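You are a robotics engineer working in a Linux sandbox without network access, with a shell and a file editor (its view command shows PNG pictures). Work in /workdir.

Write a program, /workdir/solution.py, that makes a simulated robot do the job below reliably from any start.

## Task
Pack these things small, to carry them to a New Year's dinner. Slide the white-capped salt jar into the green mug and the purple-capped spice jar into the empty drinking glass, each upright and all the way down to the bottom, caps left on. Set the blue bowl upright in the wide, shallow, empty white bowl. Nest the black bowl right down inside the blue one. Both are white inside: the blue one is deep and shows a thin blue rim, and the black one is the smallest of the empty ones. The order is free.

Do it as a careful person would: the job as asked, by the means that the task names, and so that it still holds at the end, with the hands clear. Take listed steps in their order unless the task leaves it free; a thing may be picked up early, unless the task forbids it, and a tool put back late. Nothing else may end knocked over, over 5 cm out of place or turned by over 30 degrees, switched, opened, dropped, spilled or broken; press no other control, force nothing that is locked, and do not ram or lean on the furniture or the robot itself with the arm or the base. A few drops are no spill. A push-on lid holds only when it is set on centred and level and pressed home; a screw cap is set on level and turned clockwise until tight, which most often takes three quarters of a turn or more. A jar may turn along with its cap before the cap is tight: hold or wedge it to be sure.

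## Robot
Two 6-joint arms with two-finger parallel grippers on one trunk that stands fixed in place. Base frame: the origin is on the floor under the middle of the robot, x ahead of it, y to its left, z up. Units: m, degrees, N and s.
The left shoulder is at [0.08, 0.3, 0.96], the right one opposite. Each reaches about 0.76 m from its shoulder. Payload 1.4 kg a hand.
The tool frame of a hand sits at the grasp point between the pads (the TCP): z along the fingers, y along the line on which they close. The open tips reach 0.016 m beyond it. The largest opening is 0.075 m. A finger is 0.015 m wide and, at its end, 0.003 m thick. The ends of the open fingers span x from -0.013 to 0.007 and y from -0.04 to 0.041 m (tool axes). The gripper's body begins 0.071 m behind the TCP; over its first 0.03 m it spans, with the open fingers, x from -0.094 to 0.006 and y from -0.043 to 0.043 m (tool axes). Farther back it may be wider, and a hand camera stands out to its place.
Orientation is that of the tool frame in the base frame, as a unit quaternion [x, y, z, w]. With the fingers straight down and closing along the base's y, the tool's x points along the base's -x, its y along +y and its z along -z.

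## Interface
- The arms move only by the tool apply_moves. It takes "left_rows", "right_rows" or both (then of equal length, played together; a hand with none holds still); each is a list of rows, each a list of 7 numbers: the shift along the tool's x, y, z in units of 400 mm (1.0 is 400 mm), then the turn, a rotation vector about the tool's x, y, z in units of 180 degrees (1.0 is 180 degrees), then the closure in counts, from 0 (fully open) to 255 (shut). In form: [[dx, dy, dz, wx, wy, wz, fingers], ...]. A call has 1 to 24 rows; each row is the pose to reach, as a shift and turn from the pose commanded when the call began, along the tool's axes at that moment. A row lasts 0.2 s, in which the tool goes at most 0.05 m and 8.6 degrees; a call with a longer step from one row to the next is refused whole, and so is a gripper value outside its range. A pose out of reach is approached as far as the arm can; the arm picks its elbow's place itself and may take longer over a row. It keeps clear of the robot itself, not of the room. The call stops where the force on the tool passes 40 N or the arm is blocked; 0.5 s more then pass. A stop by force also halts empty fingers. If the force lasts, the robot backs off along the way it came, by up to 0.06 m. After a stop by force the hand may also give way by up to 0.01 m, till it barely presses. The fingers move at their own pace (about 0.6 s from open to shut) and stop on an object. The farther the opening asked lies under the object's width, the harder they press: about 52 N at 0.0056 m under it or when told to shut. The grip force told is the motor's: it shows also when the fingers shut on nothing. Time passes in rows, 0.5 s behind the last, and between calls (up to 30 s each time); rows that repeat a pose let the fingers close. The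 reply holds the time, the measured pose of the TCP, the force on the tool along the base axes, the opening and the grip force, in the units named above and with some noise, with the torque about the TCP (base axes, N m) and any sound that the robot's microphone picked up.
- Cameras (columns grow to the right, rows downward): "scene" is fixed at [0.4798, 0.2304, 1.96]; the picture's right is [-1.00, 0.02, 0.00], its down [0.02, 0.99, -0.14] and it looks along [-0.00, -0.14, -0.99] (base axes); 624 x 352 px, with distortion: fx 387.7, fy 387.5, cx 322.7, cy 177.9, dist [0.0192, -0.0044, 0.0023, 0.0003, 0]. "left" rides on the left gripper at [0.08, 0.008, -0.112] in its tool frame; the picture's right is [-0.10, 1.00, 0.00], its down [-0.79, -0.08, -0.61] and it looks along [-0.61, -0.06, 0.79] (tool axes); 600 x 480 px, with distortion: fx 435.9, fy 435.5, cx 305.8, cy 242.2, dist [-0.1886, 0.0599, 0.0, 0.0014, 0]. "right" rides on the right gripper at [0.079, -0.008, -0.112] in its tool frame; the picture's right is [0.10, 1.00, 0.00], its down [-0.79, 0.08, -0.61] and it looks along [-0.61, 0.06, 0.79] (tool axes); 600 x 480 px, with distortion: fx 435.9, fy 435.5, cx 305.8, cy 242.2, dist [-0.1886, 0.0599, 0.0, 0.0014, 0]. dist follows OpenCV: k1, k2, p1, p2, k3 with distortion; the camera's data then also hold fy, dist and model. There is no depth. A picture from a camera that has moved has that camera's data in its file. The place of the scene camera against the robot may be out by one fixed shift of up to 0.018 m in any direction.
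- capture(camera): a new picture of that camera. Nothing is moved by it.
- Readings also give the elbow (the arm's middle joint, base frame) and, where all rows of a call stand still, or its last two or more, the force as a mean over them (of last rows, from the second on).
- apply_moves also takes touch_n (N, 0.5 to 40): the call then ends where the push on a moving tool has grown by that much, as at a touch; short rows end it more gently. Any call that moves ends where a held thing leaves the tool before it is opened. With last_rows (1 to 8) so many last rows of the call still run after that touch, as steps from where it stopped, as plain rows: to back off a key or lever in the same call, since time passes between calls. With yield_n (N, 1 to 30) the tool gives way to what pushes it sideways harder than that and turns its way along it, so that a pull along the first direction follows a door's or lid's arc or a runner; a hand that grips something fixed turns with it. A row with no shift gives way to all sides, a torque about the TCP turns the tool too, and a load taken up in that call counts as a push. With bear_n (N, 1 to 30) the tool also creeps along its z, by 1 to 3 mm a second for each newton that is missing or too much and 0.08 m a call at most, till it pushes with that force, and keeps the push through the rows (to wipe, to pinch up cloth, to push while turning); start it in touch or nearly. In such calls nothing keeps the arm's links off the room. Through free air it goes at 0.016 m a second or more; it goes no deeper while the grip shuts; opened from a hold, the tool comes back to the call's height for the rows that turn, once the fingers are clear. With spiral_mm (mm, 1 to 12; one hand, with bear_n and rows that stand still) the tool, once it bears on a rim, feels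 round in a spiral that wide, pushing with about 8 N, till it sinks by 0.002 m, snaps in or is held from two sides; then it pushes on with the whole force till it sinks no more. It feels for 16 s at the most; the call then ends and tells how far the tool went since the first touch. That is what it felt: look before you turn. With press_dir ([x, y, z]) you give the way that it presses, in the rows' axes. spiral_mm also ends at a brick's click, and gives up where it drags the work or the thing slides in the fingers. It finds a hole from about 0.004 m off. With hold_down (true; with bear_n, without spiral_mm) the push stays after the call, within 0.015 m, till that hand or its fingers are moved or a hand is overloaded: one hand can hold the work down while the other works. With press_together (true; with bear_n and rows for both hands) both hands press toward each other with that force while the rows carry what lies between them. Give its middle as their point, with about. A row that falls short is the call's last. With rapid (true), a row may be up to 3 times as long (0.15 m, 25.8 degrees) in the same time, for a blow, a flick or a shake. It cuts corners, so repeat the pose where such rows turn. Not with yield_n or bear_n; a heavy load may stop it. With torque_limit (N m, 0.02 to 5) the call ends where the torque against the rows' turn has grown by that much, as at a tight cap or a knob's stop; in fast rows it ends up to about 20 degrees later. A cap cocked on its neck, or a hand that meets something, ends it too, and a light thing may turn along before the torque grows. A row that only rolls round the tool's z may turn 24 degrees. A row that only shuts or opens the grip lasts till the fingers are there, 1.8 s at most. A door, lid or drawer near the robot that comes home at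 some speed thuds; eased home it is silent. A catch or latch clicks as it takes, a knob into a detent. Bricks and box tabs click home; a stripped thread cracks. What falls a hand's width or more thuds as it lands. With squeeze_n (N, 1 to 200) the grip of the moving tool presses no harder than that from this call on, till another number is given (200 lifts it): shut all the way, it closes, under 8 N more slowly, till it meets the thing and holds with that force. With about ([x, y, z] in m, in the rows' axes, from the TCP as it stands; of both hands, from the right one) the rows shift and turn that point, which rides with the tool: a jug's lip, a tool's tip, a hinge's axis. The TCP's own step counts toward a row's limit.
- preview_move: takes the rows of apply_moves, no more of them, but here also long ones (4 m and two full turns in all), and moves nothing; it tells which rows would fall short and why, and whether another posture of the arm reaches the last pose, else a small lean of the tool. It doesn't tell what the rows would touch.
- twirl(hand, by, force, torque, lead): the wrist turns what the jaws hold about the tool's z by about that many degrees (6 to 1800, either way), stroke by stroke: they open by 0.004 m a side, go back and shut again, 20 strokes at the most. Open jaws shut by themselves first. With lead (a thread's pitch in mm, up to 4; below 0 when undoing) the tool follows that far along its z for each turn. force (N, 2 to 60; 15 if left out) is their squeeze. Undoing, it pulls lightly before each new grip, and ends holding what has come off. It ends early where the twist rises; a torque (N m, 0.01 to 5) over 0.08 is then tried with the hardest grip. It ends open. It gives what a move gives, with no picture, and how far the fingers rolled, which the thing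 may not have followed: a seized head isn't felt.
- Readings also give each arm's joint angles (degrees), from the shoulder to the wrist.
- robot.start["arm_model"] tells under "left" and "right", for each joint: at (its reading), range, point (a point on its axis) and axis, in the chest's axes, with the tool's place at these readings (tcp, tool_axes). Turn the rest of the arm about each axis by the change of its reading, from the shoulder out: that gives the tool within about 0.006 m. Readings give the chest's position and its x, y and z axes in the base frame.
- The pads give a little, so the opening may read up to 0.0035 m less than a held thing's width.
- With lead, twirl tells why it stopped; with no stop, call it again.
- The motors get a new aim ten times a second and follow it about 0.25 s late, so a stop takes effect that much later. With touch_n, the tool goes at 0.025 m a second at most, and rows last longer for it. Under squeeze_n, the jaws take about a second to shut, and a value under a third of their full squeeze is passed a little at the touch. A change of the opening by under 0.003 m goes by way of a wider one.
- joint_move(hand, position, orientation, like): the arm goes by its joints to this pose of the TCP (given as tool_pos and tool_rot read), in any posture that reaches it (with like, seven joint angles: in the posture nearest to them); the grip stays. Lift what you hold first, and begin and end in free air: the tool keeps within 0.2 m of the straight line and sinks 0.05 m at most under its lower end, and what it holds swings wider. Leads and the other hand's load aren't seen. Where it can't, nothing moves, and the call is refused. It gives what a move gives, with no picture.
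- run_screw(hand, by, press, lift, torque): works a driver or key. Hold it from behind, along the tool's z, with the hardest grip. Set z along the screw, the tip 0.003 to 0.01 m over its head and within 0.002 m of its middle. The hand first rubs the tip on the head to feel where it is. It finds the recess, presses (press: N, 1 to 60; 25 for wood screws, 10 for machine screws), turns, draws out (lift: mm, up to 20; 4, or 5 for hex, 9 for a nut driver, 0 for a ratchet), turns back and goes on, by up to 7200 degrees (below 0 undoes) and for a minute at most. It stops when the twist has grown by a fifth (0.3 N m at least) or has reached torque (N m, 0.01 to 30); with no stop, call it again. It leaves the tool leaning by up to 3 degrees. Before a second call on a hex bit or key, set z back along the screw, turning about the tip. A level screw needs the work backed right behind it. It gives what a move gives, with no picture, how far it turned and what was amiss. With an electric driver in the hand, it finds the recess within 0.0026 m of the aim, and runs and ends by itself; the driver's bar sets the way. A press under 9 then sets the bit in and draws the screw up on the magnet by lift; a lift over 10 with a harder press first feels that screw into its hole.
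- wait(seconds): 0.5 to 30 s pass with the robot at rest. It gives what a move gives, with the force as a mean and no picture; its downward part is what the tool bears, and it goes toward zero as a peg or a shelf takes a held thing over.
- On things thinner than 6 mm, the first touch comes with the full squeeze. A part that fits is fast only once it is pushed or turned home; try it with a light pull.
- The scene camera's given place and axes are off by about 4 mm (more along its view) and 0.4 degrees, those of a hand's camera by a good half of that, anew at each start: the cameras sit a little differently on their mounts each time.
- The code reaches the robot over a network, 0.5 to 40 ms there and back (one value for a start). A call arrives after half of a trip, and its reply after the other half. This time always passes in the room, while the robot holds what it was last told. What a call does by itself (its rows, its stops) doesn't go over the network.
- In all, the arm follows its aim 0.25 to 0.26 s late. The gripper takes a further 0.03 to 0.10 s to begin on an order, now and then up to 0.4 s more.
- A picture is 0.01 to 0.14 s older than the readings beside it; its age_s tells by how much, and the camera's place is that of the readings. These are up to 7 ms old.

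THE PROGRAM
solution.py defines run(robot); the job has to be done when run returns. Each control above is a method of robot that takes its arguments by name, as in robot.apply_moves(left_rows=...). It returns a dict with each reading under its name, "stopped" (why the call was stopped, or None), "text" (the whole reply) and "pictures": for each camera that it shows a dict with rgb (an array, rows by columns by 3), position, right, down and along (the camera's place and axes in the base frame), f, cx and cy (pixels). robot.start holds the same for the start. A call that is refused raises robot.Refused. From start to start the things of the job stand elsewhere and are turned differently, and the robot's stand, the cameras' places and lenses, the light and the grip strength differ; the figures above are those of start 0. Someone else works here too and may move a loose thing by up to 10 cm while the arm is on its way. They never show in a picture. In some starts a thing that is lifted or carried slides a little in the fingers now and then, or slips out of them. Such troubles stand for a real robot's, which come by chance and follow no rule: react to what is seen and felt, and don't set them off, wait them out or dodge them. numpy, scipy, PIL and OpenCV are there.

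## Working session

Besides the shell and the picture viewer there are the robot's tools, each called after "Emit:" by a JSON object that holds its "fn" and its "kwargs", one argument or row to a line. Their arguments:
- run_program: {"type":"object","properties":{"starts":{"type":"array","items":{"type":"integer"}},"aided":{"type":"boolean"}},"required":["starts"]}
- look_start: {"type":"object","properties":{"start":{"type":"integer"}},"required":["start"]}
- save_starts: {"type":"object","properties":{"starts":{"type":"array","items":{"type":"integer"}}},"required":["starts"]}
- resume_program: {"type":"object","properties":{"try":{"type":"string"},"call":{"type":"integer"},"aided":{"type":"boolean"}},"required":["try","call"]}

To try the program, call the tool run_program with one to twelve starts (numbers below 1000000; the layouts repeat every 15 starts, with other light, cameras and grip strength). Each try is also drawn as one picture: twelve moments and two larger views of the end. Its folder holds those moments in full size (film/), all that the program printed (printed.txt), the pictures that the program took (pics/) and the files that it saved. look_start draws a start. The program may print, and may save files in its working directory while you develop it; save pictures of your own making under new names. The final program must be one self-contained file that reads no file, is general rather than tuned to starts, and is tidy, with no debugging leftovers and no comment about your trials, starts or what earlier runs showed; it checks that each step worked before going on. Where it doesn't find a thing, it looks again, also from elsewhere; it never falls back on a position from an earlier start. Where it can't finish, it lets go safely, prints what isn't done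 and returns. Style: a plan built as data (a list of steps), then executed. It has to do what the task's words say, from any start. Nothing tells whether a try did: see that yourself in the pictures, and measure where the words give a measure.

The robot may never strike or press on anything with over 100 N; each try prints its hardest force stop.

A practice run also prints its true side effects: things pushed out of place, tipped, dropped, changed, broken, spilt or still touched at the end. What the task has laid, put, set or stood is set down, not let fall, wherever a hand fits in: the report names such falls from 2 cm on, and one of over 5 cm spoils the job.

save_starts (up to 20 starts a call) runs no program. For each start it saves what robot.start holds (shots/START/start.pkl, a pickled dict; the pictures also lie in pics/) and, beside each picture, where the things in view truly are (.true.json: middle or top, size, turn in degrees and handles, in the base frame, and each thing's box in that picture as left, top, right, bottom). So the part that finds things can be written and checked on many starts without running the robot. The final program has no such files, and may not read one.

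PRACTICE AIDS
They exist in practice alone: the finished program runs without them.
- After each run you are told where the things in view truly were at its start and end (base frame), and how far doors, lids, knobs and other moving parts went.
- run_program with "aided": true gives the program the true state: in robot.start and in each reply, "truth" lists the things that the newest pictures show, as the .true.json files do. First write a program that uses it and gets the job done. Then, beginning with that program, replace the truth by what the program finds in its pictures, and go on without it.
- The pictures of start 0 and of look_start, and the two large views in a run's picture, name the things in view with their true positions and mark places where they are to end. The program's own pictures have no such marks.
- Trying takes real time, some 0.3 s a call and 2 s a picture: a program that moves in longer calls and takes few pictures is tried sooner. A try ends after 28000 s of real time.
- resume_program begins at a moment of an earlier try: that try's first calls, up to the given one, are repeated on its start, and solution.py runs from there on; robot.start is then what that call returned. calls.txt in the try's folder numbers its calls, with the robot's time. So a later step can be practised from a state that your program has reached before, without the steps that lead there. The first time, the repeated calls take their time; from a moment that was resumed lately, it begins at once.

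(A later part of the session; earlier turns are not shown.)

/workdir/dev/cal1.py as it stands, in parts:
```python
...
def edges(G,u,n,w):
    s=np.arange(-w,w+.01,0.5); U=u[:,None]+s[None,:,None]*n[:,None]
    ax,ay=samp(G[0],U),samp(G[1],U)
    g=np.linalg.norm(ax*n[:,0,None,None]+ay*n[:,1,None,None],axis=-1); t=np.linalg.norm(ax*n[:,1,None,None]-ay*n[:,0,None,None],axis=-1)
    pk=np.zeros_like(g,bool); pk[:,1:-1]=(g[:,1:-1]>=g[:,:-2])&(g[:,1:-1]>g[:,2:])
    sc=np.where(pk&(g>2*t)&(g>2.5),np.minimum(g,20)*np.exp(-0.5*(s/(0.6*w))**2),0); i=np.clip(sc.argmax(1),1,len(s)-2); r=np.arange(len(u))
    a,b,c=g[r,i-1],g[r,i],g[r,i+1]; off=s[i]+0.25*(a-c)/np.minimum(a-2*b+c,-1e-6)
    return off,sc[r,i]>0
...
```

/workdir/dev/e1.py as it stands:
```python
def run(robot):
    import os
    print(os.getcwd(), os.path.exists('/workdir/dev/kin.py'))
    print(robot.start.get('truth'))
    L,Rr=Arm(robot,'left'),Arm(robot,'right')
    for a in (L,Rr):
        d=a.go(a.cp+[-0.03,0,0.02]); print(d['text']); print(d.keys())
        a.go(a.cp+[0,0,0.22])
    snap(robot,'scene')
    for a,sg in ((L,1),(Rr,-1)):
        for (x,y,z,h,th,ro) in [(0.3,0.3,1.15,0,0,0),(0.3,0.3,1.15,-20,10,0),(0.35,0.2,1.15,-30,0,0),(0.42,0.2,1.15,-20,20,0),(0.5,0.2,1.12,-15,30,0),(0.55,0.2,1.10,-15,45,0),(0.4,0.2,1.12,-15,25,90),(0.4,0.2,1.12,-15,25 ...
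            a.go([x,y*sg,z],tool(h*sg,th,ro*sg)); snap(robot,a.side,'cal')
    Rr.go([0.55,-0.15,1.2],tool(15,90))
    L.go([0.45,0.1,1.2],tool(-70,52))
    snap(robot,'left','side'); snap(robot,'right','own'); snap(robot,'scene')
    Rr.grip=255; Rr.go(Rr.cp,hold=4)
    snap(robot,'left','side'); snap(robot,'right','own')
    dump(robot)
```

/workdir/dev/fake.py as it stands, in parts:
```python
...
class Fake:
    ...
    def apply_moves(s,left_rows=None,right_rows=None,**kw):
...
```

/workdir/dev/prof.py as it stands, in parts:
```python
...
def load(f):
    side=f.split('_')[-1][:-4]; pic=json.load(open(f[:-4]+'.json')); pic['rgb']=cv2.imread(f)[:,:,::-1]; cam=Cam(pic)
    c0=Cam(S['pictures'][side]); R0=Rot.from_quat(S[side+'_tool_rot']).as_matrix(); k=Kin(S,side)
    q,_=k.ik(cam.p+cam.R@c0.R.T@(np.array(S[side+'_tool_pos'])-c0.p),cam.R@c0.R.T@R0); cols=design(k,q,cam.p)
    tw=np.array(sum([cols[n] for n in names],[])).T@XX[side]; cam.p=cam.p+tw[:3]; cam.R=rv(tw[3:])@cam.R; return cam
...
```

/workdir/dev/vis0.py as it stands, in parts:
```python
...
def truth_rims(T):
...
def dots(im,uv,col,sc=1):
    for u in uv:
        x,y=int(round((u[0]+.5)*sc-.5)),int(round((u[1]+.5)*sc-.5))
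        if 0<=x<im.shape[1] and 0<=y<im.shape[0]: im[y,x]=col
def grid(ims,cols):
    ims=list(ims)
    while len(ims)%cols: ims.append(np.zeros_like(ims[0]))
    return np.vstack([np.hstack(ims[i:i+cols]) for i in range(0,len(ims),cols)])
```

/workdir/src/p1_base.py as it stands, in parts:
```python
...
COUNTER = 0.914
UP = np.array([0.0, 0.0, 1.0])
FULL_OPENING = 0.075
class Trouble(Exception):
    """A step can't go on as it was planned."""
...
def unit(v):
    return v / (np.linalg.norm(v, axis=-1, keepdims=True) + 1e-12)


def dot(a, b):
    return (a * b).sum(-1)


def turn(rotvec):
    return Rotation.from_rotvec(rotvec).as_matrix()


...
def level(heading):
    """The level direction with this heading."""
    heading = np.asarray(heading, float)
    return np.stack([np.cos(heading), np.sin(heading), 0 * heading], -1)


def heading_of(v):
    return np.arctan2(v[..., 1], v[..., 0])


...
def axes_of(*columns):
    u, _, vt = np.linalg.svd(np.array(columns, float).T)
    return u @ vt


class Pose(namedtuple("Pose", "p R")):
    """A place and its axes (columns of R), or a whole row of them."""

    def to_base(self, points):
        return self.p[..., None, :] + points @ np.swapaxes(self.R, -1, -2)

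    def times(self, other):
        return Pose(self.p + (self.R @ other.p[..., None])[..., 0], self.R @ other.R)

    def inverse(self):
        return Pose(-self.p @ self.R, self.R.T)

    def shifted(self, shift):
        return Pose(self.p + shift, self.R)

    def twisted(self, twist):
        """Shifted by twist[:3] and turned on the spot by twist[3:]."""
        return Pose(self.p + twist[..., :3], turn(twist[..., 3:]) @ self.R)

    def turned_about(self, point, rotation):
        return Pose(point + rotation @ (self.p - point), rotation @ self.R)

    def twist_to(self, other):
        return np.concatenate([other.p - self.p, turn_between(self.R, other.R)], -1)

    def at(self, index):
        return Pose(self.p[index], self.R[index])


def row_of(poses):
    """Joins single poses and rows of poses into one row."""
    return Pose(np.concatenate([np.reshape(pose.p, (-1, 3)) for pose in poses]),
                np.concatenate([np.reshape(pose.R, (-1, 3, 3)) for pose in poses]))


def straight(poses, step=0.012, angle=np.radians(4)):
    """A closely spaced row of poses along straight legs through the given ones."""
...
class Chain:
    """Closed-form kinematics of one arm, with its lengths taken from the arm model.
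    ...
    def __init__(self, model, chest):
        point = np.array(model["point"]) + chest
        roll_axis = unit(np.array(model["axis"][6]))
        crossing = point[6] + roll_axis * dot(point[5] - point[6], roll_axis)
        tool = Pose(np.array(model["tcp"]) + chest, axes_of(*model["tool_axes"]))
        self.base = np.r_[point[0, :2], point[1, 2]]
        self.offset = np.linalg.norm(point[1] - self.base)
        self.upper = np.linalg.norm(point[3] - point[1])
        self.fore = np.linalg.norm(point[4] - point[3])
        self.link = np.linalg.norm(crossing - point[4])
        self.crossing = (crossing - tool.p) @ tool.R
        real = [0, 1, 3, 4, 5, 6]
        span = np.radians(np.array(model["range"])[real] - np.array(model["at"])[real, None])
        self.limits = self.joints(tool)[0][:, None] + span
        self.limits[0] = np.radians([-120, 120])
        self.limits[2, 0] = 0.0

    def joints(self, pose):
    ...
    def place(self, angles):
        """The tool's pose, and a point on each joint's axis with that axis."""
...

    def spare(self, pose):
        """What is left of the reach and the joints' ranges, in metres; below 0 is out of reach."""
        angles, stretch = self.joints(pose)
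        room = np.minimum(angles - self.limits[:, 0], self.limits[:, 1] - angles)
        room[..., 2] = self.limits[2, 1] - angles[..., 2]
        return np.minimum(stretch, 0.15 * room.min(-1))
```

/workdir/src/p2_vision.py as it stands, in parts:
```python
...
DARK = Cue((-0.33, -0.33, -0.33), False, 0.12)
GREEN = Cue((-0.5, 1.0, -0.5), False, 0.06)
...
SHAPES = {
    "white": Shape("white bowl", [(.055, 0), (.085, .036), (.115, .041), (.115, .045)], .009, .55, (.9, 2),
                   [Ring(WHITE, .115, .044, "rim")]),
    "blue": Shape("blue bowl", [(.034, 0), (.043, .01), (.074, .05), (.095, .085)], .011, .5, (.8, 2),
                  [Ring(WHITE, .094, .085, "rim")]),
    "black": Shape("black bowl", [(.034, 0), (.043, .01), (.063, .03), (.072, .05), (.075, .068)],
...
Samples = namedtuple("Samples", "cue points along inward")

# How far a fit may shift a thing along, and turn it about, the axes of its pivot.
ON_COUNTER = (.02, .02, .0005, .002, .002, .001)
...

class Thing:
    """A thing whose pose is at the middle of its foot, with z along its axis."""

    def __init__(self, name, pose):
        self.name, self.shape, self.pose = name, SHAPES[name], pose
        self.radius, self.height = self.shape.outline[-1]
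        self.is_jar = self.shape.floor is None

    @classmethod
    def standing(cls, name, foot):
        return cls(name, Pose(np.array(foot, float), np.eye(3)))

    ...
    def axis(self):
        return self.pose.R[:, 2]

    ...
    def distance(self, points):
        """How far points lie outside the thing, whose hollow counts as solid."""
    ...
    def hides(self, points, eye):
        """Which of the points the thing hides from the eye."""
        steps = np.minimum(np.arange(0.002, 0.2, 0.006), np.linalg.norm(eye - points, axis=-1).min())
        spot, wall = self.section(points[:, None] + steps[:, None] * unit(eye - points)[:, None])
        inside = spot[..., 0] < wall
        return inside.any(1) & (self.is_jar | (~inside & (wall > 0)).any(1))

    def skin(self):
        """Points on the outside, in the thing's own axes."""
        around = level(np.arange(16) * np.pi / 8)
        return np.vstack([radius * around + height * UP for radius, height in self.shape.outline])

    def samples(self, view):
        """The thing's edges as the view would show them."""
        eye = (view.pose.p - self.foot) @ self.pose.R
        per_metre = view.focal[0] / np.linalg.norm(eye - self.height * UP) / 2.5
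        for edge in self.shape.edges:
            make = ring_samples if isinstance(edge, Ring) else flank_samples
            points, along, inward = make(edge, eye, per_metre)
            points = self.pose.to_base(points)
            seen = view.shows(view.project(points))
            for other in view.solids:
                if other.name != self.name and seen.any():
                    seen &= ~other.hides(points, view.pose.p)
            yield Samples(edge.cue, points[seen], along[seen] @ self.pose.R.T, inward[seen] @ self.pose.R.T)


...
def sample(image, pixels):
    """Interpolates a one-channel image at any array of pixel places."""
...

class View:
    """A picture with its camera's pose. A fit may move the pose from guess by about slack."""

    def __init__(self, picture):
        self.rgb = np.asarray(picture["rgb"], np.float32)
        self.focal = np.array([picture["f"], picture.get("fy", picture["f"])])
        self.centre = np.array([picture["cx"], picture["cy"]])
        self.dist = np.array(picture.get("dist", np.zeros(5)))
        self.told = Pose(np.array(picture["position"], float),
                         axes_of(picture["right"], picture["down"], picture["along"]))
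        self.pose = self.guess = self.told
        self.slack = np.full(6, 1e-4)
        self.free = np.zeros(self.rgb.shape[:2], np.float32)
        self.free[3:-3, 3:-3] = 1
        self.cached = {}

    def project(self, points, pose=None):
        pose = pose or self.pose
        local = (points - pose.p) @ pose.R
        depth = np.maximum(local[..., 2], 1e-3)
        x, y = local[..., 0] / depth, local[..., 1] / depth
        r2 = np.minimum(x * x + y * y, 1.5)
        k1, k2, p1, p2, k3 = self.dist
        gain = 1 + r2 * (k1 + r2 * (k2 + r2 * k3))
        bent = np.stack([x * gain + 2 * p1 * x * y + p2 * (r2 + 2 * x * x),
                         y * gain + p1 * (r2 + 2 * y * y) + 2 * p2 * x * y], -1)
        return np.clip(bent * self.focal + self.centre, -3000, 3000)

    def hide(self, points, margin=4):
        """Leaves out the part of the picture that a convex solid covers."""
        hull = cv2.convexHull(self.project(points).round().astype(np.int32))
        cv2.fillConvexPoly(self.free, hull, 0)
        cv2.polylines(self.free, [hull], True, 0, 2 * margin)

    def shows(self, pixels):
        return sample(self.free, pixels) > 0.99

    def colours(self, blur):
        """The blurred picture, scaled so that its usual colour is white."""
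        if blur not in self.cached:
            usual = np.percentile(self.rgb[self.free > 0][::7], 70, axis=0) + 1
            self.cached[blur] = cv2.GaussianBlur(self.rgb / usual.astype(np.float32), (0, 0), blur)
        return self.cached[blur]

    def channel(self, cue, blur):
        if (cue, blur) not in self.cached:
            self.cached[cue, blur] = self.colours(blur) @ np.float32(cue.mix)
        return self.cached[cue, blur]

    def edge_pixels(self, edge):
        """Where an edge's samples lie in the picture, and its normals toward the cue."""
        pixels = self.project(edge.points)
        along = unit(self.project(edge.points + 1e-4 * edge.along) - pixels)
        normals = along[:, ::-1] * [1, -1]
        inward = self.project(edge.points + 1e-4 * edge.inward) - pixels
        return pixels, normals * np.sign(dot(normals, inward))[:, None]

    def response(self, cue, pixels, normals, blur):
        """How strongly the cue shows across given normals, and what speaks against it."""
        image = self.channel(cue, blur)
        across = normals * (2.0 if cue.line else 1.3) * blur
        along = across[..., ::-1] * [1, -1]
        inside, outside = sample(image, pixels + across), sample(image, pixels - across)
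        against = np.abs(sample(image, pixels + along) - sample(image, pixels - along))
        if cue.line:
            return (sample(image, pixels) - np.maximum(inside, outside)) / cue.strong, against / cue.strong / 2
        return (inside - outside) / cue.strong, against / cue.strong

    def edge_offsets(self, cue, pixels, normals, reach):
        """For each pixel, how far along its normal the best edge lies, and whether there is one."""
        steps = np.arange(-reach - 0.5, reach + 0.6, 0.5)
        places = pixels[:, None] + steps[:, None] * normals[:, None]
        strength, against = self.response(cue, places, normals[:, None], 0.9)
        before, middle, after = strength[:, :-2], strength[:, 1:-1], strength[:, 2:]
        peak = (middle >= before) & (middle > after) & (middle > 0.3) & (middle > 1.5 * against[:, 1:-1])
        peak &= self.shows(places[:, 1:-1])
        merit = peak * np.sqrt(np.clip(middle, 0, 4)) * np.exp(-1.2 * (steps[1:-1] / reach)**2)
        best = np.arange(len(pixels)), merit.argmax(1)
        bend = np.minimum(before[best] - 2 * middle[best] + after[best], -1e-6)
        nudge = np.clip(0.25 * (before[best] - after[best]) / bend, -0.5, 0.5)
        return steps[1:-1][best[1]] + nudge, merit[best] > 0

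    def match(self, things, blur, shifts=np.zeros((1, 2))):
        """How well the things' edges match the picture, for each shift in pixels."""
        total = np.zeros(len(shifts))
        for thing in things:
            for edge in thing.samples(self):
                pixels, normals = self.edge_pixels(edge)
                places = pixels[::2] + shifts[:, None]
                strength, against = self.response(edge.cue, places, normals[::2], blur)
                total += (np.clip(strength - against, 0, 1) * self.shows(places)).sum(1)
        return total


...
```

```bash
cd /workdir && python3 - <<'E'
s=open('src/p1_base.py').read()
s=s.replace('''class Pose(namedtuple''','''def swing(point, origins, axes):
    """The twists at a point, as columns, of turns about axes (rows) through origins."""
    return np.vstack([np.cross(axes, point - origins).T, np.transpose(axes)])


def slide(axes):
    """The twists, as columns, of shifts along axes (rows)."""
    return np.vstack([np.transpose(axes), np.zeros((3, len(axes)))])


class Pose(namedtuple''')
open('src/p1_base.py','w').write(s)

s=open('src/p2_vision.py').read()
a=s.index('# How far a fit may shift'); b=s.index('class Thing:')
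s=s[:a]+s[b:]
s=s.replace('''            seen = view.shows(view.project(points))
            for other in view.solids:
                if other.name != self.name and seen.any():
''','''            seen = np.ones(len(points), bool)
            for other in view.solids:
                if other.name != self.name and seen.any():
''')
a=s.index('class View:')
s=s[:a]+'''class View:
    """A picture with its camera's pose, which a fit may move away from guess.

    The picture's free part is what the robot doesn't cover; solids may hide edges in it.
    """

    def __init__(self, picture):
        self.rgb = np.asarray(picture["rgb"], np.float32)
        self.focal = np.array([picture["f"], picture.get("fy", picture["f"])])
        self.centre = np.array([picture["cx"], picture["cy"]])
        self.dist = np.array(picture.get("dist", np.zeros(5)))
        self.pose = self.guess = Pose(np.array(picture["position"], float),
                                      axes_of(picture["right"], picture["down"], picture["along"]))
        self.free = np.zeros(self.rgb.shape[:2], np.float32)
        self.free[3:-3, 3:-3] = 1
        self.solids = []
        self.cached = {}

    def project(self, points):
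        local = (points - self.pose.p) @ self.pose.R
        depth = np.maximum(local[..., 2], 1e-3)
        x, y = local[..., 0] / depth, local[..., 1] / depth
        r2 = np.minimum(x * x + y * y, 1.5)
        k1, k2, p1, p2, k3 = self.dist
        gain = 1 + r2 * (k1 + r2 * (k2 + r2 * k3))
        bent = np.stack([x * gain + 2 * p1 * x * y + p2 * (r2 + 2 * x * x),
                         y * gain + p1 * (r2 + 2 * y * y) + 2 * p2 * x * y], -1)
        return np.clip(bent * self.focal + self.centre, -3000, 3000)

    def hide(self, points, margin):
        """Leaves out the part of the picture that a convex solid covers, and margin pixels more."""
        if ((points - self.pose.p) @ self.pose.R[:, 2]).min() > 0:
            hull = cv2.convexHull(self.project(points).round().astype(np.int32))
            cv2.fillConvexPoly(self.free, hull, 0)
            cv2.polylines(self.free, [hull], True, 0, 2 * margin)

    def shows(self, pixels):
        return sample(self.free, pixels) > 0.99

    def colours(self, blur):
        """The blurred picture, scaled so that its usual colour is white."""
        if blur not in self.cached:
            usual = np.percentile(self.rgb[self.free > 0][::7], 70, axis=0) + 1
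            self.cached[blur] = cv2.GaussianBlur(self.rgb / usual.astype(np.float32), (0, 0), blur)
        return self.cached[blur]

    def channel(self, cue, blur):
        if (cue, blur) not in self.cached:
            self.cached[cue, blur] = self.colours(blur) @ np.float32(cue.mix)
        return self.cached[cue, blur]

    def values(self, cue, points):
        """The cue's channel at these points, and nan where the picture doesn't show them."""
        pixels = self.project(points)
        return np.where(self.shows(pixels), sample(self.channel(cue, 0.8), pixels), np.nan)

    def edge_pixels(self, edge):
        """Where an edge's samples lie in the picture, and its normals toward the cue."""
        pixels = self.project(edge.points)
        along = unit(self.project(edge.points + 1e-4 * edge.along) - pixels)
        normals = along[:, ::-1] * [1, -1]
        inward = self.project(edge.points + 1e-4 * edge.inward) - pixels
        return pixels, normals * np.sign(dot(normals, inward))[:, None]

    def response(self, cue, pixels, normals, blur):
        """How strongly the cue shows across given normals, and what speaks against it."""
        image = self.channel(cue, blur)
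        across = normals * (2.0 if cue.line else 1.3) * blur
        along = across[..., ::-1] * [1, -1]
        inside, outside = sample(image, pixels + across), sample(image, pixels - across)
        against = np.abs(sample(image, pixels + along) - sample(image, pixels - along)) / cue.strong
        if cue.line:
            return (sample(image, pixels) - np.maximum(inside, outside)) / cue.strong, against / 2
        return (inside - outside) / cue.strong, against

    def edge_offsets(self, cue, pixels, normals, reach):
        """For each pixel, how far along its normal the best edge lies, and whether there is one."""
        steps = np.arange(-reach - 0.5, reach + 0.6, 0.5)
        places = pixels[:, None] + steps[:, None] * normals[:, None]
        strength, against = self.response(cue, places, normals[:, None], 0.9)
        before, middle, after = strength[:, :-2], strength[:, 1:-1], strength[:, 2:]
        peak = (middle >= before) & (middle > after) & (middle > 0.3) & (middle > 1.5 * against[:, 1:-1])
        peak &= self.shows(places[:, 1:-1])
        merit = peak * np.sqrt(np.clip(middle, 0, 4)) * np.exp(-1.2 * (steps[1:-1] / reach)**2)
        best = np.arange(len(pixels)), merit.argmax(1)
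        bend = np.minimum(before[best] - 2 * middle[best] + after[best], -1e-6)
        nudge = np.clip(0.25 * (before[best] - after[best]) / bend, -0.5, 0.5)
        return steps[1:-1][best[1]] + nudge, merit[best] > 0

    def match(self, things, shifts):
        """How well the things' edges match the blurred picture, for each shift in pixels."""
        total = np.zeros(len(shifts))
        for thing in things:
            for edge in thing.samples(self):
                pixels, normals = self.edge_pixels(edge)
                places = pixels[::2] + shifts[:, None]
                strength, against = self.response(edge.cue, places, normals[::2], 2.2)
                total += (np.clip(strength - against, 0, 1) * self.shows(places)).sum(1)
        return total

    def support(self, thing):
        """How much of the thing's top ring the picture should show, and how much it does."""
        ring = next(thing.samples(self))
        pixels, normals = self.edge_pixels(ring)
        offsets, found = self.edge_offsets(ring.cue, pixels, normals, 3)
        shown = self.shows(pixels)
        return Support(shown.sum(), (shown & found & (np.abs(offsets) < 1.3)).sum())


class Support(namedtuple("Support", "shown found")):
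    @property
    def confirms(self):
        return self.found >= max(12, 0.5 * self.shown)

    @property
    def denies(self):
        return self.shown >= 14 and self.found < 0.35 * self.shown


def spread(*slack):
    """The covariance of parts that are each uncertain by so much."""
    return np.diag(np.square(slack))


STILL = spread(*[1e-5] * 6)


def fit(views, view_spread, things, thing_spreads, reaches):
    """Moves views and things till the things' edges lie on those of the pictures.

    The spreads are the covariances of their twists: one for all views, and one for each thing.
    reaches gives the search width in pixels for each round.
    """
    starts = [thing.pose for thing in things]
    stiffness = np.linalg.inv(block_diag(view_spread, *thing_spreads))
    state = np.concatenate([view.guess.twist_to(view.pose) for view in views] + [np.zeros(6)] * len(things))
    for reach in reaches:
        slopes, offsets = edge_equations(views, things, reach)
        step = np.zeros(len(state))
        for _ in range(5):
            weights = 1 / (1 + ((offsets - slopes @ step) / (0.3 * reach))**2)**2
            step = np.linalg.solve(slopes.T @ (weights[:, None] * slopes) + stiffness,
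                                   slopes.T @ (weights * offsets) - stiffness @ state)
        state += step
        twists = state.reshape(-1, 6)
        for view, twist in zip(views, twists):
            view.pose = view.guess.twisted(twist)
        for thing, start, twist in zip(things, starts, twists[len(views):]):
            thing.pose = start.twisted(twist)


def edge_equations(views, things, reach):
    """One linear equation in the twists of views and things for each edge sample that is found."""
    count = len(views) + len(things)
    all_slopes, all_offsets = [np.zeros((0, 6 * count))], [np.zeros(0)]
    for v, view in enumerate(views):
        for t, thing in enumerate(things, len(views)):
            for edge in thing.samples(view):
                pixels, normals = view.edge_pixels(edge)
                offsets, found = view.edge_offsets(edge.cue, pixels, normals, reach)
                found &= view.shows(pixels)
                points, pixels, normals = edge.points[found], pixels[found], normals[found]
                nudged = view.project(points[:, None] + 1e-5 * np.eye(3))
                pull = dot(nudged - pixels[:, None], normals[:, None]) / 1e-5
                slopes = np.zeros((len(points), count, 6))
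                slopes[:, v] = -np.hstack([pull, np.cross(points - view.pose.p, pull)])
                slopes[:, t] = np.hstack([pull, np.cross(points - thing.pose.p, pull)])
                all_slopes.append(slopes.reshape(len(points), 6 * count))
                all_offsets.append(offsets[found])
    return np.vstack(all_slopes), np.concatenate(all_offsets)


def aim_roughly(view, things):
    """Turns a view whose axes may be several degrees out onto the things that it shows."""
    steps = np.arange(-75, 76, 3)
    shifts = np.stack(np.meshgrid(steps, steps), -1).reshape(-1, 2)
    options = []
    for roll in np.radians(np.arange(-6, 6.1, 2)):
        view.pose = Pose(view.guess.p, view.guess.R @ turn([0, 0, roll]))
        match = view.match(things, shifts)
        right, down = shifts[match.argmax()] / view.focal
        options.append((match.max(), view.pose.R @ turn([down, -right, 0])))
    view.pose = Pose(view.guess.p, max(options, key=lambda option: option[0])[1])


# The part of the counter that is searched, as a grid.
CELL = 0.002
AREA = np.stack(np.meshgrid(np.arange(0.3, 0.92, CELL), np.arange(-0.7, 0.7, CELL), [0.0],
                            indexing="ij"), -1)[:, :, 0]


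def ring_places(view, name, base):
    """The feet, on the height base, at which a thing's top ring is seen, best first."""
    shape = SHAPES[name]
    ring = shape.edges[0]
    pixels = view.project(AREA + (base + ring.height) * UP)
    image, shown = sample(view.channel(ring.cue, 0.8), pixels), view.shows(pixels)
    width = max(1.5 * (view.pose.p[2] - base) / view.focal[0] / CELL, 1.5)

    def moved(layer, shift):
        matrix = np.float32([[1, 0, -shift[1]], [0, 1, -shift[0]]])
        return cv2.warpAffine(layer, matrix, layer.shape[::-1], borderMode=cv2.BORDER_REPLICATE)

    score = np.zeros(image.shape, np.float32)
    directions = level(np.arange(32) * np.pi / 16)
    for outward in directions:
        inside, outside = moved(image, -width * outward), moved(image, width * outward)
        along = width * np.cross(UP, outward)
        against = np.abs(moved(image, along) - moved(image, -along))
        if ring.cue.line:
            strength = np.maximum(image - np.maximum(inside, outside) - against / 4, 0) * shown
        else:
            strength = np.maximum(inside - outside - against, 0) * shown
        vote = strength / (strength + ring.cue.strong / 2) / len(directions)
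        score += moved(vote, ring.radius / CELL * outward)
    peaks = (score == cv2.dilate(score, np.ones((11, 11)))) & (score > shape.score)
    return AREA[peaks][np.argsort(-score[peaks])] + base * UP


def disc(thing, inner, outer, height):
    """Points between two radii about the thing's axis."""
    radii = np.linspace(inner, outer, 7)[:, None, None]
    return thing.pose.to_base((radii * level(np.arange(24) * np.pi / 12)).reshape(-1, 3) + height * UP)


def shade_fits(view, thing):
    """Whether the thing's inside is as bright as it should be; a filled one's isn't."""
    inside = -view.values(DARK, disc(thing, 0, 0.7 * thing.radius, 0.85 * thing.height))
    around = -view.values(DARK, disc(thing, 1.3 * thing.radius, 1.3 * thing.radius + 0.03, thing.height / 2))
    if np.isnan(inside).all() or np.isnan(around).all():
        return False
    low, high = thing.shape.shade
    return low < np.nanmedian(inside) / np.nanpercentile(around, 60) < high


def find(view, name, others):
    """The thing where it stands free on the counter, or None."""
    for foot in ring_places(view, name, COUNTER):
        thing = Thing.standing(name, foot)
        outline = thing.pose.to_base(thing.skin())
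        if all(other.distance(outline).min() > -0.012 for other in others) and shade_fits(view, thing):
            return thing
    return None


def handle_of(view, mug):
    """The mug's handle, as an upright cylinder where most green stands out from the mug."""
    headings = np.radians(np.arange(0, 360, 6))
    spots = [Thing.standing("handle", mug.foot + 0.06 * level(heading)) for heading in headings]
    arch = [(0.05, 0.082), (0.06, 0.08), (0.068, 0.072), (0.073, 0.055), (0.066, 0.035)]
    points = np.array([mug.foot + out * level(headings) + up * UP for out, up in arch])
    beside = ~mug.hides(points.reshape(-1, 3), view.pose.p).reshape(points.shape[:2])
    behind = points + 0.02 * unit(points - view.pose.p)
    beside &= ~mug.hides(behind.reshape(-1, 3), 2 * mug.top - view.pose.p).reshape(points.shape[:2])
    green = np.nan_to_num(view.values(GREEN, points))
    return spots[np.argmax(np.where(beside, green, 0.3 * green).sum(0))]


def counter_edge(view, things):
    """How far ahead the counter begins: the nearest line across before which the colour changes."""
    feet = np.array([thing.foot for thing in things])
    ahead = np.arange(feet[:, 0].min() - 0.03, 0.2, -CELL)
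    across = np.arange(feet[:, 1].min() - 0.1, feet[:, 1].max() + 0.05, 0.004)
    points = np.stack(np.meshgrid(ahead, across, [COUNTER], indexing="ij"), -1)[:, :, 0]
    shade = view.values(DARK, points)
    for thing in things:
        shade[thing.hides(points.reshape(-1, 3), view.pose.p).reshape(shade.shape)] = np.nan
    change = np.nan_to_num(np.abs(shade[4:] - shade[:-4]))
    strength = np.percentile(change, 60, axis=1)
    return ahead[2 + np.argmax(strength > 0.5 * strength.max())] - CELL
'''
open('src/p2_vision.py','w').write(s)
E
cat > src/p3_hand.py <<'E'


# ------------------------------------------------------------------- hands

def along_lines(corners, spacing):
    """Evenly spaced rows between one corner and the next; the first three columns are places."""
    corners = np.array(corners, float)
    return np.vstack([np.linspace(a, b, int(np.linalg.norm(b[:3] - a[:3]) / spacing) + 2)
                      for a, b in zip(corners, corners[1:])])


# A finger's edges from tip to root, as (x, distance behind the pad's face, z) in tool axes.
FINGER_FRONT = [(.007, 0, .016), (.007, 0, -.06)]
FINGER_OUTSIDE = [(.007, .0027, .016), (.007, .0075, -.011), (.007, .024, -.052)]
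FINGER_BACK = [(-.005, 0, .016), (-.05, 0, -.029), (-.08, 0, -.06)]

# The rest of a hand, as lines of balls (x, y, z, radius) in tool axes.
HAND_LINES = [
    [(.085, -.006, -.118, .015), (.085, .006, -.118, .015)],
    [(.07, 0, -.115, .008), (.01, 0, -.115, .008)],
    [(.004, -.045, -.073, .002), (.004, .045, -.073, .002), (-.092, .045, -.073, .002),
     (-.092, -.045, -.073, .002), (.004, -.045, -.073, .002), (.004, -.05, -.1, .002),
     (.004, .05, -.1, .002), (-.092, .05, -.1, .002), (-.092, -.05, -.1, .002)],
    [(-.043, 0, -.12, .036), (-.043, 0, -.24, .04)],
]
LINK_RADIUS = 0.042
CUBE = np.array([(x, y, z) for x in (-1, 1) for y in (-1, 1) for z in (-1, 1)])


def finger_edge(corners, opening, side):
    return np.array(corners) * [1, side, 1] + [0, side * opening / 2, 0]


def finger_points(opening, side, spacing):
    return np.vstack([along_lines(finger_edge(corners, opening, side), spacing)
                      for corners in (FINGER_FRONT, FINGER_OUTSIDE, FINGER_BACK)])


class Fingers:
    """The outline of a hand's own open fingers, in tool axes."""

    pose = Pose(np.zeros(3), np.eye(3))

    def samples(self, view):
        for side in (1, -1):
            for corners, inward in ((FINGER_OUTSIDE, -side), (FINGER_BACK[:2], side)):
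                line = finger_edge(corners, FULL_OPENING, side)
                for a, b in zip(line, line[1:]):
                    points = a + np.linspace(0.15, 0.85, 20)[:, None] * (b - a)
                    yield Samples(DARK, points, unit(b - a) + 0 * points, [0, inward, 0] + 0 * points)


def eased(count):
    """Shares of a way, one for each row, that begin and end gently."""
    steps = np.minimum(np.minimum(np.arange(count) + 1, count - np.arange(count)), 3)
    return np.cumsum(steps) / steps.sum()


class Hand:
    """One arm with its gripper and camera.

    Its poses are real ones. They differ from the readings by errors: six joint offsets, a shift
    of the arm's base and a shift of the hand.
    """

    def __init__(self, robot, side):
        self.robot, self.side = robot, side
        self.outward = 1 if side == "left" else -1
        self.chain = Chain(robot.start["arm_model"][side], np.array(robot.start["chest position"]))
        self.errors = np.zeros(12)
        self.note(robot.start)
        self.mount = self.reading.inverse().times(View(robot.start["pictures"][side]).pose)
        self.closure = 0
        self.held = self.grip = None

    def note(self, reply):
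        self.reading = Pose(np.array(reply[self.side + "_tool_pos"]),
                            Rotation.from_quat(reply[self.side + "_tool_rot"]).as_matrix())
        self.opening = reply[self.side + "_grip_width"]

    def real(self, reading):
        pose = self.chain.place(self.chain.joints(reading)[0] + self.errors[:6])[0]
        return pose.shifted(self.errors[6:9] + pose.R @ self.errors[9:])

    def reading_at(self, pose):
        angles, stretch = self.chain.joints(pose.shifted(-self.errors[6:9] - pose.R @ self.errors[9:]))
        return self.chain.place(angles - self.errors[:6])[0]

    @property
    def pose(self):
        return self.real(self.reading)

    def error_slopes(self, reading):
        """How the camera's pose at this reading changes with each of the errors."""
        pose, points, axes = self.chain.place(self.chain.joints(reading)[0])
        return np.hstack([swing(pose.times(self.mount).p, points, axes), slide(np.eye(3)), slide(pose.R.T)])

    def spare(self, poses):
        """What is left of the arm's reach at these poses."""
        shifted = poses.shifted(-self.errors[6:9] - poses.R @ self.errors[9:])
        return self.chain.spare(shifted, self.errors[:6])

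    def bearing(self, point):
        return heading_of(point - self.chain.base)

    def balls(self, poses):
        """Centres and radii of balls that stand for hand and forearm, without the fingers."""
        hand = np.vstack([along_lines(line, 0.03) for line in HAND_LINES])
        joints = self.chain.place(self.chain.joints(poses)[0])[1]
        forearm = [joints[..., 3, :] + share * (joints[..., 2, :] - joints[..., 3, :]) for share in (0, 0.25)]
        return (np.concatenate([poses.to_base(hand[:, :3]), np.stack(forearm, -2)], -2),
                np.r_[hand[:, 3], [LINK_RADIUS] * len(forearm)])

    def cover(self, view, own=False):
        """Leaves out of a view what this arm covers; own tells that it is the hand's own view."""
        pose = self.pose
        for side in (1, -1):
            view.hide(pose.to_base(finger_points(self.opening, side, 0.01)), 6 if own else 2)
        if own:
            view.free[int(0.76 * len(view.free)):] = 0
            return
        lines = [along_lines(line, 1.0) for line in HAND_LINES]
        parts = [(pose.to_base(line[:, :3]), line[:, 3].max() + 0.004) for line in lines]
        joints = self.chain.place(self.chain.joints(pose)[0])[1]
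        parts += [(joints[index:index + 2], LINK_RADIUS) for index in range(4)]
        for centres, radius in parts:
            view.hide((centres[:, None] + radius * CUBE).reshape(-1, 3), 2)

    def play(self, rows, **options):
        """Sends rows of (shift, turn) in the tool's axes; returns why the call was stopped."""
        rows = [[*(row[:3] / 0.4), *(row[3:] / np.pi), self.closure] for row in rows]
        reply = self.robot.apply_moves(**{self.side + "_rows": rows}, **options)
        self.note(reply)
        if self.held:
            self.held.pose = self.pose.times(self.grip)
        return reply["stopped"]

    def follow(self, path, speed=0.18, **options):
        """Goes along a close row of poses, which begins where the hand is, at about this speed."""
        if self.spare(path)[1:].min() < min(0, self.spare(self.pose)):
            raise Trouble(f"the {self.side} arm doesn't reach")
        aims = row_of([self.reading, self.reading_at(path.at(slice(1, None)))])
        twists = aims.at(slice(-1)).twist_to(aims.at(slice(1, None)))
        rows = np.maximum(np.linalg.norm(twists[:, :3], axis=1) / 0.2 / speed,
                          np.linalg.norm(twists[:, 3:], axis=1) / np.radians(min(7.5, 3 + 25 * speed)))
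        marks = np.r_[0, np.cumsum(rows + 1e-6)]
        calls = int(marks[-1] / 21) + 1
        start = self.reading
        for part in range(calls):
            length = marks[-1] / calls
            places = np.interp(length * (part + eased(int(length) + 3)), marks, np.arange(len(marks)))
            index = np.minimum(places.astype(int), len(twists) - 1)
            poses = aims.at(index).twisted((places - index)[:, None] * twists[index])
            shifts = start.twist_to(poses)
            stopped = self.play(np.hstack([shifts[:, :3] @ start.R, shifts[:, 3:] @ start.R]), **options)
            if stopped:
                raise Trouble(f"the {self.side} arm was stopped: {stopped}")
            start = poses.at(-1)

    def line(self, goal, speed=0.08, **options):
        self.follow(straight([self.pose, goal]), speed, **options)

    def settle(self, goal, within=0.0012):
        """Corrects for the soft joints till the hand is at the goal."""
        for _ in range(4):
            miss = self.pose.twist_to(goal)
            if np.linalg.norm(miss[:3]) < within and np.linalg.norm(miss[3:]) < 10 * within:
                break
            self.line(goal)

    def set_opening(self, opening, **options):
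        self.closure = float(np.clip(255 * (1 - opening / FULL_OPENING), 0, 255))
        self.play(np.zeros((2, 6)), **options)
E
python3 - <<'E'
s=open('/workdir/src/p1_base.py').read()
s=s.replace('''    def spare(self, pose):
        """What is left of the reach and the joints' ranges, in metres; below 0 is out of reach."""
        angles, stretch = self.joints(pose)
''','''    def spare(self, pose, offsets):
        """What is left of the reach and the joints' ranges, in metres; below 0 is out of reach."""
        angles, stretch = self.joints(pose)
        angles = angles - offsets
''')
s=s.replace("        self.limits[2, 0] = 0.0\n","")
s=s.replace('''        room = np.minimum(angles - self.limits[:, 0], self.limits[:, 1] - angles)
        room[..., 2] = self.limits[2, 1] - angles[..., 2]
''','''        room = np.minimum(angles - self.limits[:, 0], self.limits[:, 1] - angles)
''')
open('/workdir/src/p1_base.py','w').write(s)
E
cd /workdir && cat > dev/common.py <<'E'
import sys,pickle,json,time,glob
sys.path.insert(0,'/workdir/dev')
from vis0 import truth_rims,dots,grid
exec(''.join(open(f).read() for f in sorted(glob.glob('/workdir/src/p*.py'))))
np.set_printoptions(linewidth=220,suppress=True,precision=2)
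class Stub:
    def __init__(s,start): s.start=start
def shot(s):
    S=pickle.load(open(f'/workdir/shots/{s}/start.pkl','rb')); S['truth']=json.load(open(f'/workdir/shots/{s}/pics/000_scene.true.json'))['things']; return S
def draw(view,things,sc=1):
    im=view.rgb.copy(); im[view.free==0]=im[view.free==0]*0.6+[60,0,0]; im=cv2.resize(im.clip(0,255).astype(np.uint8),None,fx=sc,fy=sc,interpolation=cv2.INTER_CUBIC)
    for t in things:
        for e in t.samples(view):
            px,n=view.edge_pixels(e); o,f=view.edge_offsets(e.cue,px,n,3); f&=np.abs(o)<1.3; sh=view.shows(px)
            dots(im,px[sh&f],(0,255,0),sc); dots(im,px[sh&~f],(255,0,0),sc)
    return im[...,::-1]
E
cat > dev/t_det.py <<'E'
exec(open('/workdir/dev/common.py').read())
ims=[]
for s in range(20):
    S=shot(s); rims=truth_rims(S['truth']); v=View(S['pictures']['scene']); hs=[Hand(Stub(S),a) for a in('left','right')]
    for h in hs: h.cover(v)
    T={}; o=''
    for k in SHAPES:
        if k=='handle': continue
        t=find(v,k,T.values())
        if t is None: o+=f' NO-{k}'; continue
        T[k]=t
    fit([v],STILL,list(T.values()),[spread(.02,.02,.0005,.002,.002,.001)]*len(T),(4,3,2))
    d=np.array([t.top-rims[k][0] for k,t in T.items() if k in rims]); m=np.median(d,0)
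    h=handle_of(v,T['mug']); tm=[t for t in S['truth'] if t['name']=='mug'][0]
    dh=np.degrees(heading_of(h.foot-T['mug'].foot)-heading_of(np.array(tm['handles'][0])-rims['mug'][0])); dh=(dh+180)%360-180
    print(s,'shift',m*1e3,'max',(np.abs(d-m).max()*1e3).round(1),'handle',dh.round(),'edge',round(counter_edge(v,list(T.values()))-m[0],3),[tuple(map(int,v.support(t))) for t in T.values()],o)
    if s in(3,5,12,13): ims.append(draw(v,T.values()))
cv2.imwrite('/workdir/view/m.png',grid(ims,2))
E
python3 dev/t_det.py
```

```text
0 shift [ 3.61 -2.62 -0.01] max 2.7 handle -1.0 edge 0.401 [(110, 110), (87, 70), (72, 50), (36, 25), (39, 30), (36, 34), (36, 35), (36, 24)] 
1 shift [10.11  4.65 -0.  ] max 1.9 handle -5.0 edge 0.4 [(90, 89), (75, 64), (56, 36), (36, 21), (36, 23), (36, 33), (36, 36), (36, 20)] 
2 shift [-6.07  7.7   0.  ] max 5.7 handle 2.0 edge 0.398 [(84, 82), (72, 67), (41, 39), (36, 16), (36, 29), (36, 30), (36, 31), (36, 31)] 
3 shift [9.07 8.73 0.01] max 7.8 handle 4.0 edge 0.398 [(85, 82), (74, 60), (50, 35), (36, 17), (36, 25), (36, 31), (36, 36), (36, 33)] 
4 shift [6.98 0.61 0.01] max 5.2 handle -3.0 edge 0.204 [(131, 91), (101, 74), (82, 57), (44, 23), (46, 41), (36, 35), (36, 34), (36, 23)] 
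5 shift [12.26  0.07  0.01] max 3.6 handle -2.0 edge 0.4 [(110, 110), (88, 76), (70, 47), (36, 26), (37, 25), (36, 33), (36, 35), (36, 22)] 
6 shift [ 3.82  1.76 -0.  ] max 3.8 handle -1.0 edge 0.399 [(89, 81), (74, 65), (61, 49), (36, 18), (36, 27), (36, 36), (36, 35), (36, 30)] 
7 shift [ 0.38 -0.33  0.01] max 6.2 handle -4.0 edge 0.348 [(99, 99), (78, 65), (57, 39), (36, 22), (36, 25), (36, 35), (36, 34), (36, 25)] 
8 shift [-8.27  2.53  0.01] max 3.2 handle 2.0 edge 0.397 [(103, 99), (74, 74), (65, 39), (36, 26), (36, 29), (36, 35), (36, 36), (36, 23)] 
9 shift [-1.2   0.91  0.  ] max 3.4 handle 1.0 edge 0.399 [(88, 88), (78, 61), (44, 41), (36, 18), (36, 25), (36, 30), (36, 36), (36, 23)] 
10 shift [ 1.79 -1.    0.01] max 8.8 handle 2.0 edge 0.398 [(80, 78), (69, 59), (45, 37), (36, 19), (36, 33), (36, 30), (36, 26), (36, 30)] 
11 shift [7.94 4.75 0.  ] max 2.7 handle -1.0 edge 0.401 [(127, 125), (104, 80), (80, 56), (42, 25), (44, 34), (36, 35), (36, 34), (36, 22)] 
12 shift [ 2.38 -4.47  0.01] max 3.5 handle -0.0 edge 0.397 [(99, 96), (76, 66), (58, 46), (36, 17), (36, 35), (36, 34), (36, 32), (36, 29)] 
13 shift [ 0.16 -0.2   0.  ] max 5.0 handle -0.0 edge 0.4 [(124, 116), (78, 77), (83, 60), (39, 9), (46, 46), (36, 25), (36, 35), (36, 25)] 
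14 shift [ 5.01 16.61  0.  ] max 6.2 handle -3.0 edge 0.448 [(89, 89), (77, 60), (51, 33), (36, 20), (36, 32), (36, 29), (36, 36), (36, 24)] 
15 shift [0.55 0.65 0.01] max 4.5 handle -1.0 edge 0.205 [(120, 95), (93, 82), (76, 53), (41, 32), (43, 34), (36, 33), (36, 36), (36, 22)] 
16 shift [14.31 16.36  0.  ] max 5.6 handle -5.0 edge 0.401 [(90, 89), (78, 66), (53, 35), (36, 21), (36, 25), (36, 30), (36, 36), (36, 30)] 
17 shift [ 4.49 -6.62  0.  ] max 6.9 handle 2.0 edge 0.398 [(90, 88), (76, 73), (49, 49), (36, 21), (36, 27), (36, 31), (36, 36), (36, 27)] 
18 shift [ 0.07  4.15 -0.  ] max 4.9 handle -2.0 edge 0.4 [(86, 84), (73, 65), (50, 36), (36, 16), (36, 27), (36, 35), (36, 36), (36, 29)] 
19 shift [-0.3  -0.11 -0.  ] max 3.4 handle 3.0 edge 0.398 [(98, 95), (69, 65), (67, 50), (36, 19), (36, 30), (36, 33), (36, 36), (36, 25)] 
```

View /workdir/view/m.png

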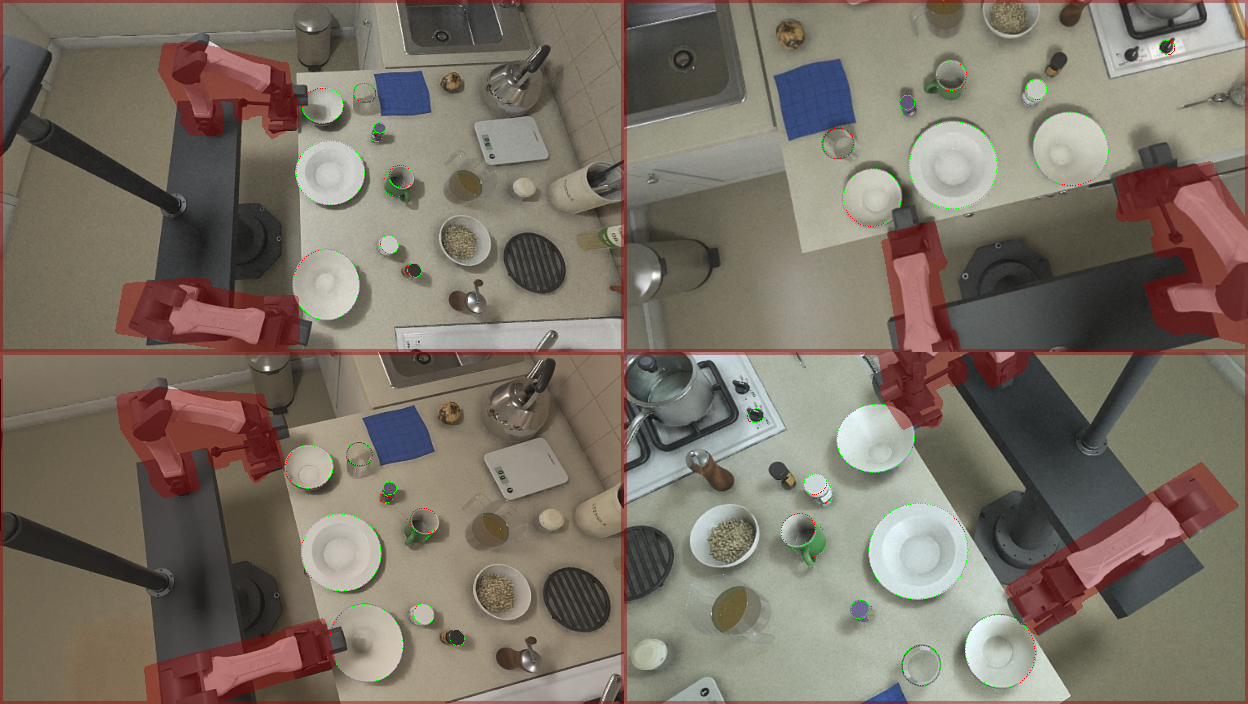

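```bash
cd /workdir && cat > /tmp/z.py <<'E'
exec(open('/workdir/dev/common.py').read())
ims=[]
for k in('mug','salt'):
  for s in (0,2,3,4,10,12,13,16,18):
    S=shot(s); rims=truth_rims(S['truth']); v=View(S['pictures']['scene'])
    t=find(v,k,[]); c=v.project(t.top); sc=v.focal[0]/np.linalg.norm(v.pose.p-t.top); z=200/(0.15*sc)
    M=np.float32([[z,0,100-z*c[0]],[0,z,100-z*c[1]]]); ims.append(cv2.warpAffine(v.rgb,M,(200,200),flags=cv2.INTER_CUBIC).clip(0,255)[...,::-1])
cv2.imwrite('/workdir/view/m.png',grid(ims,9))
E
python3 /tmp/z.py
```

```text
[ WARN:0@2.024] global loadsave.cpp:1063 imwrite_ Unsupported depth image for selected encoder is fallbacked to CV_8U.
```

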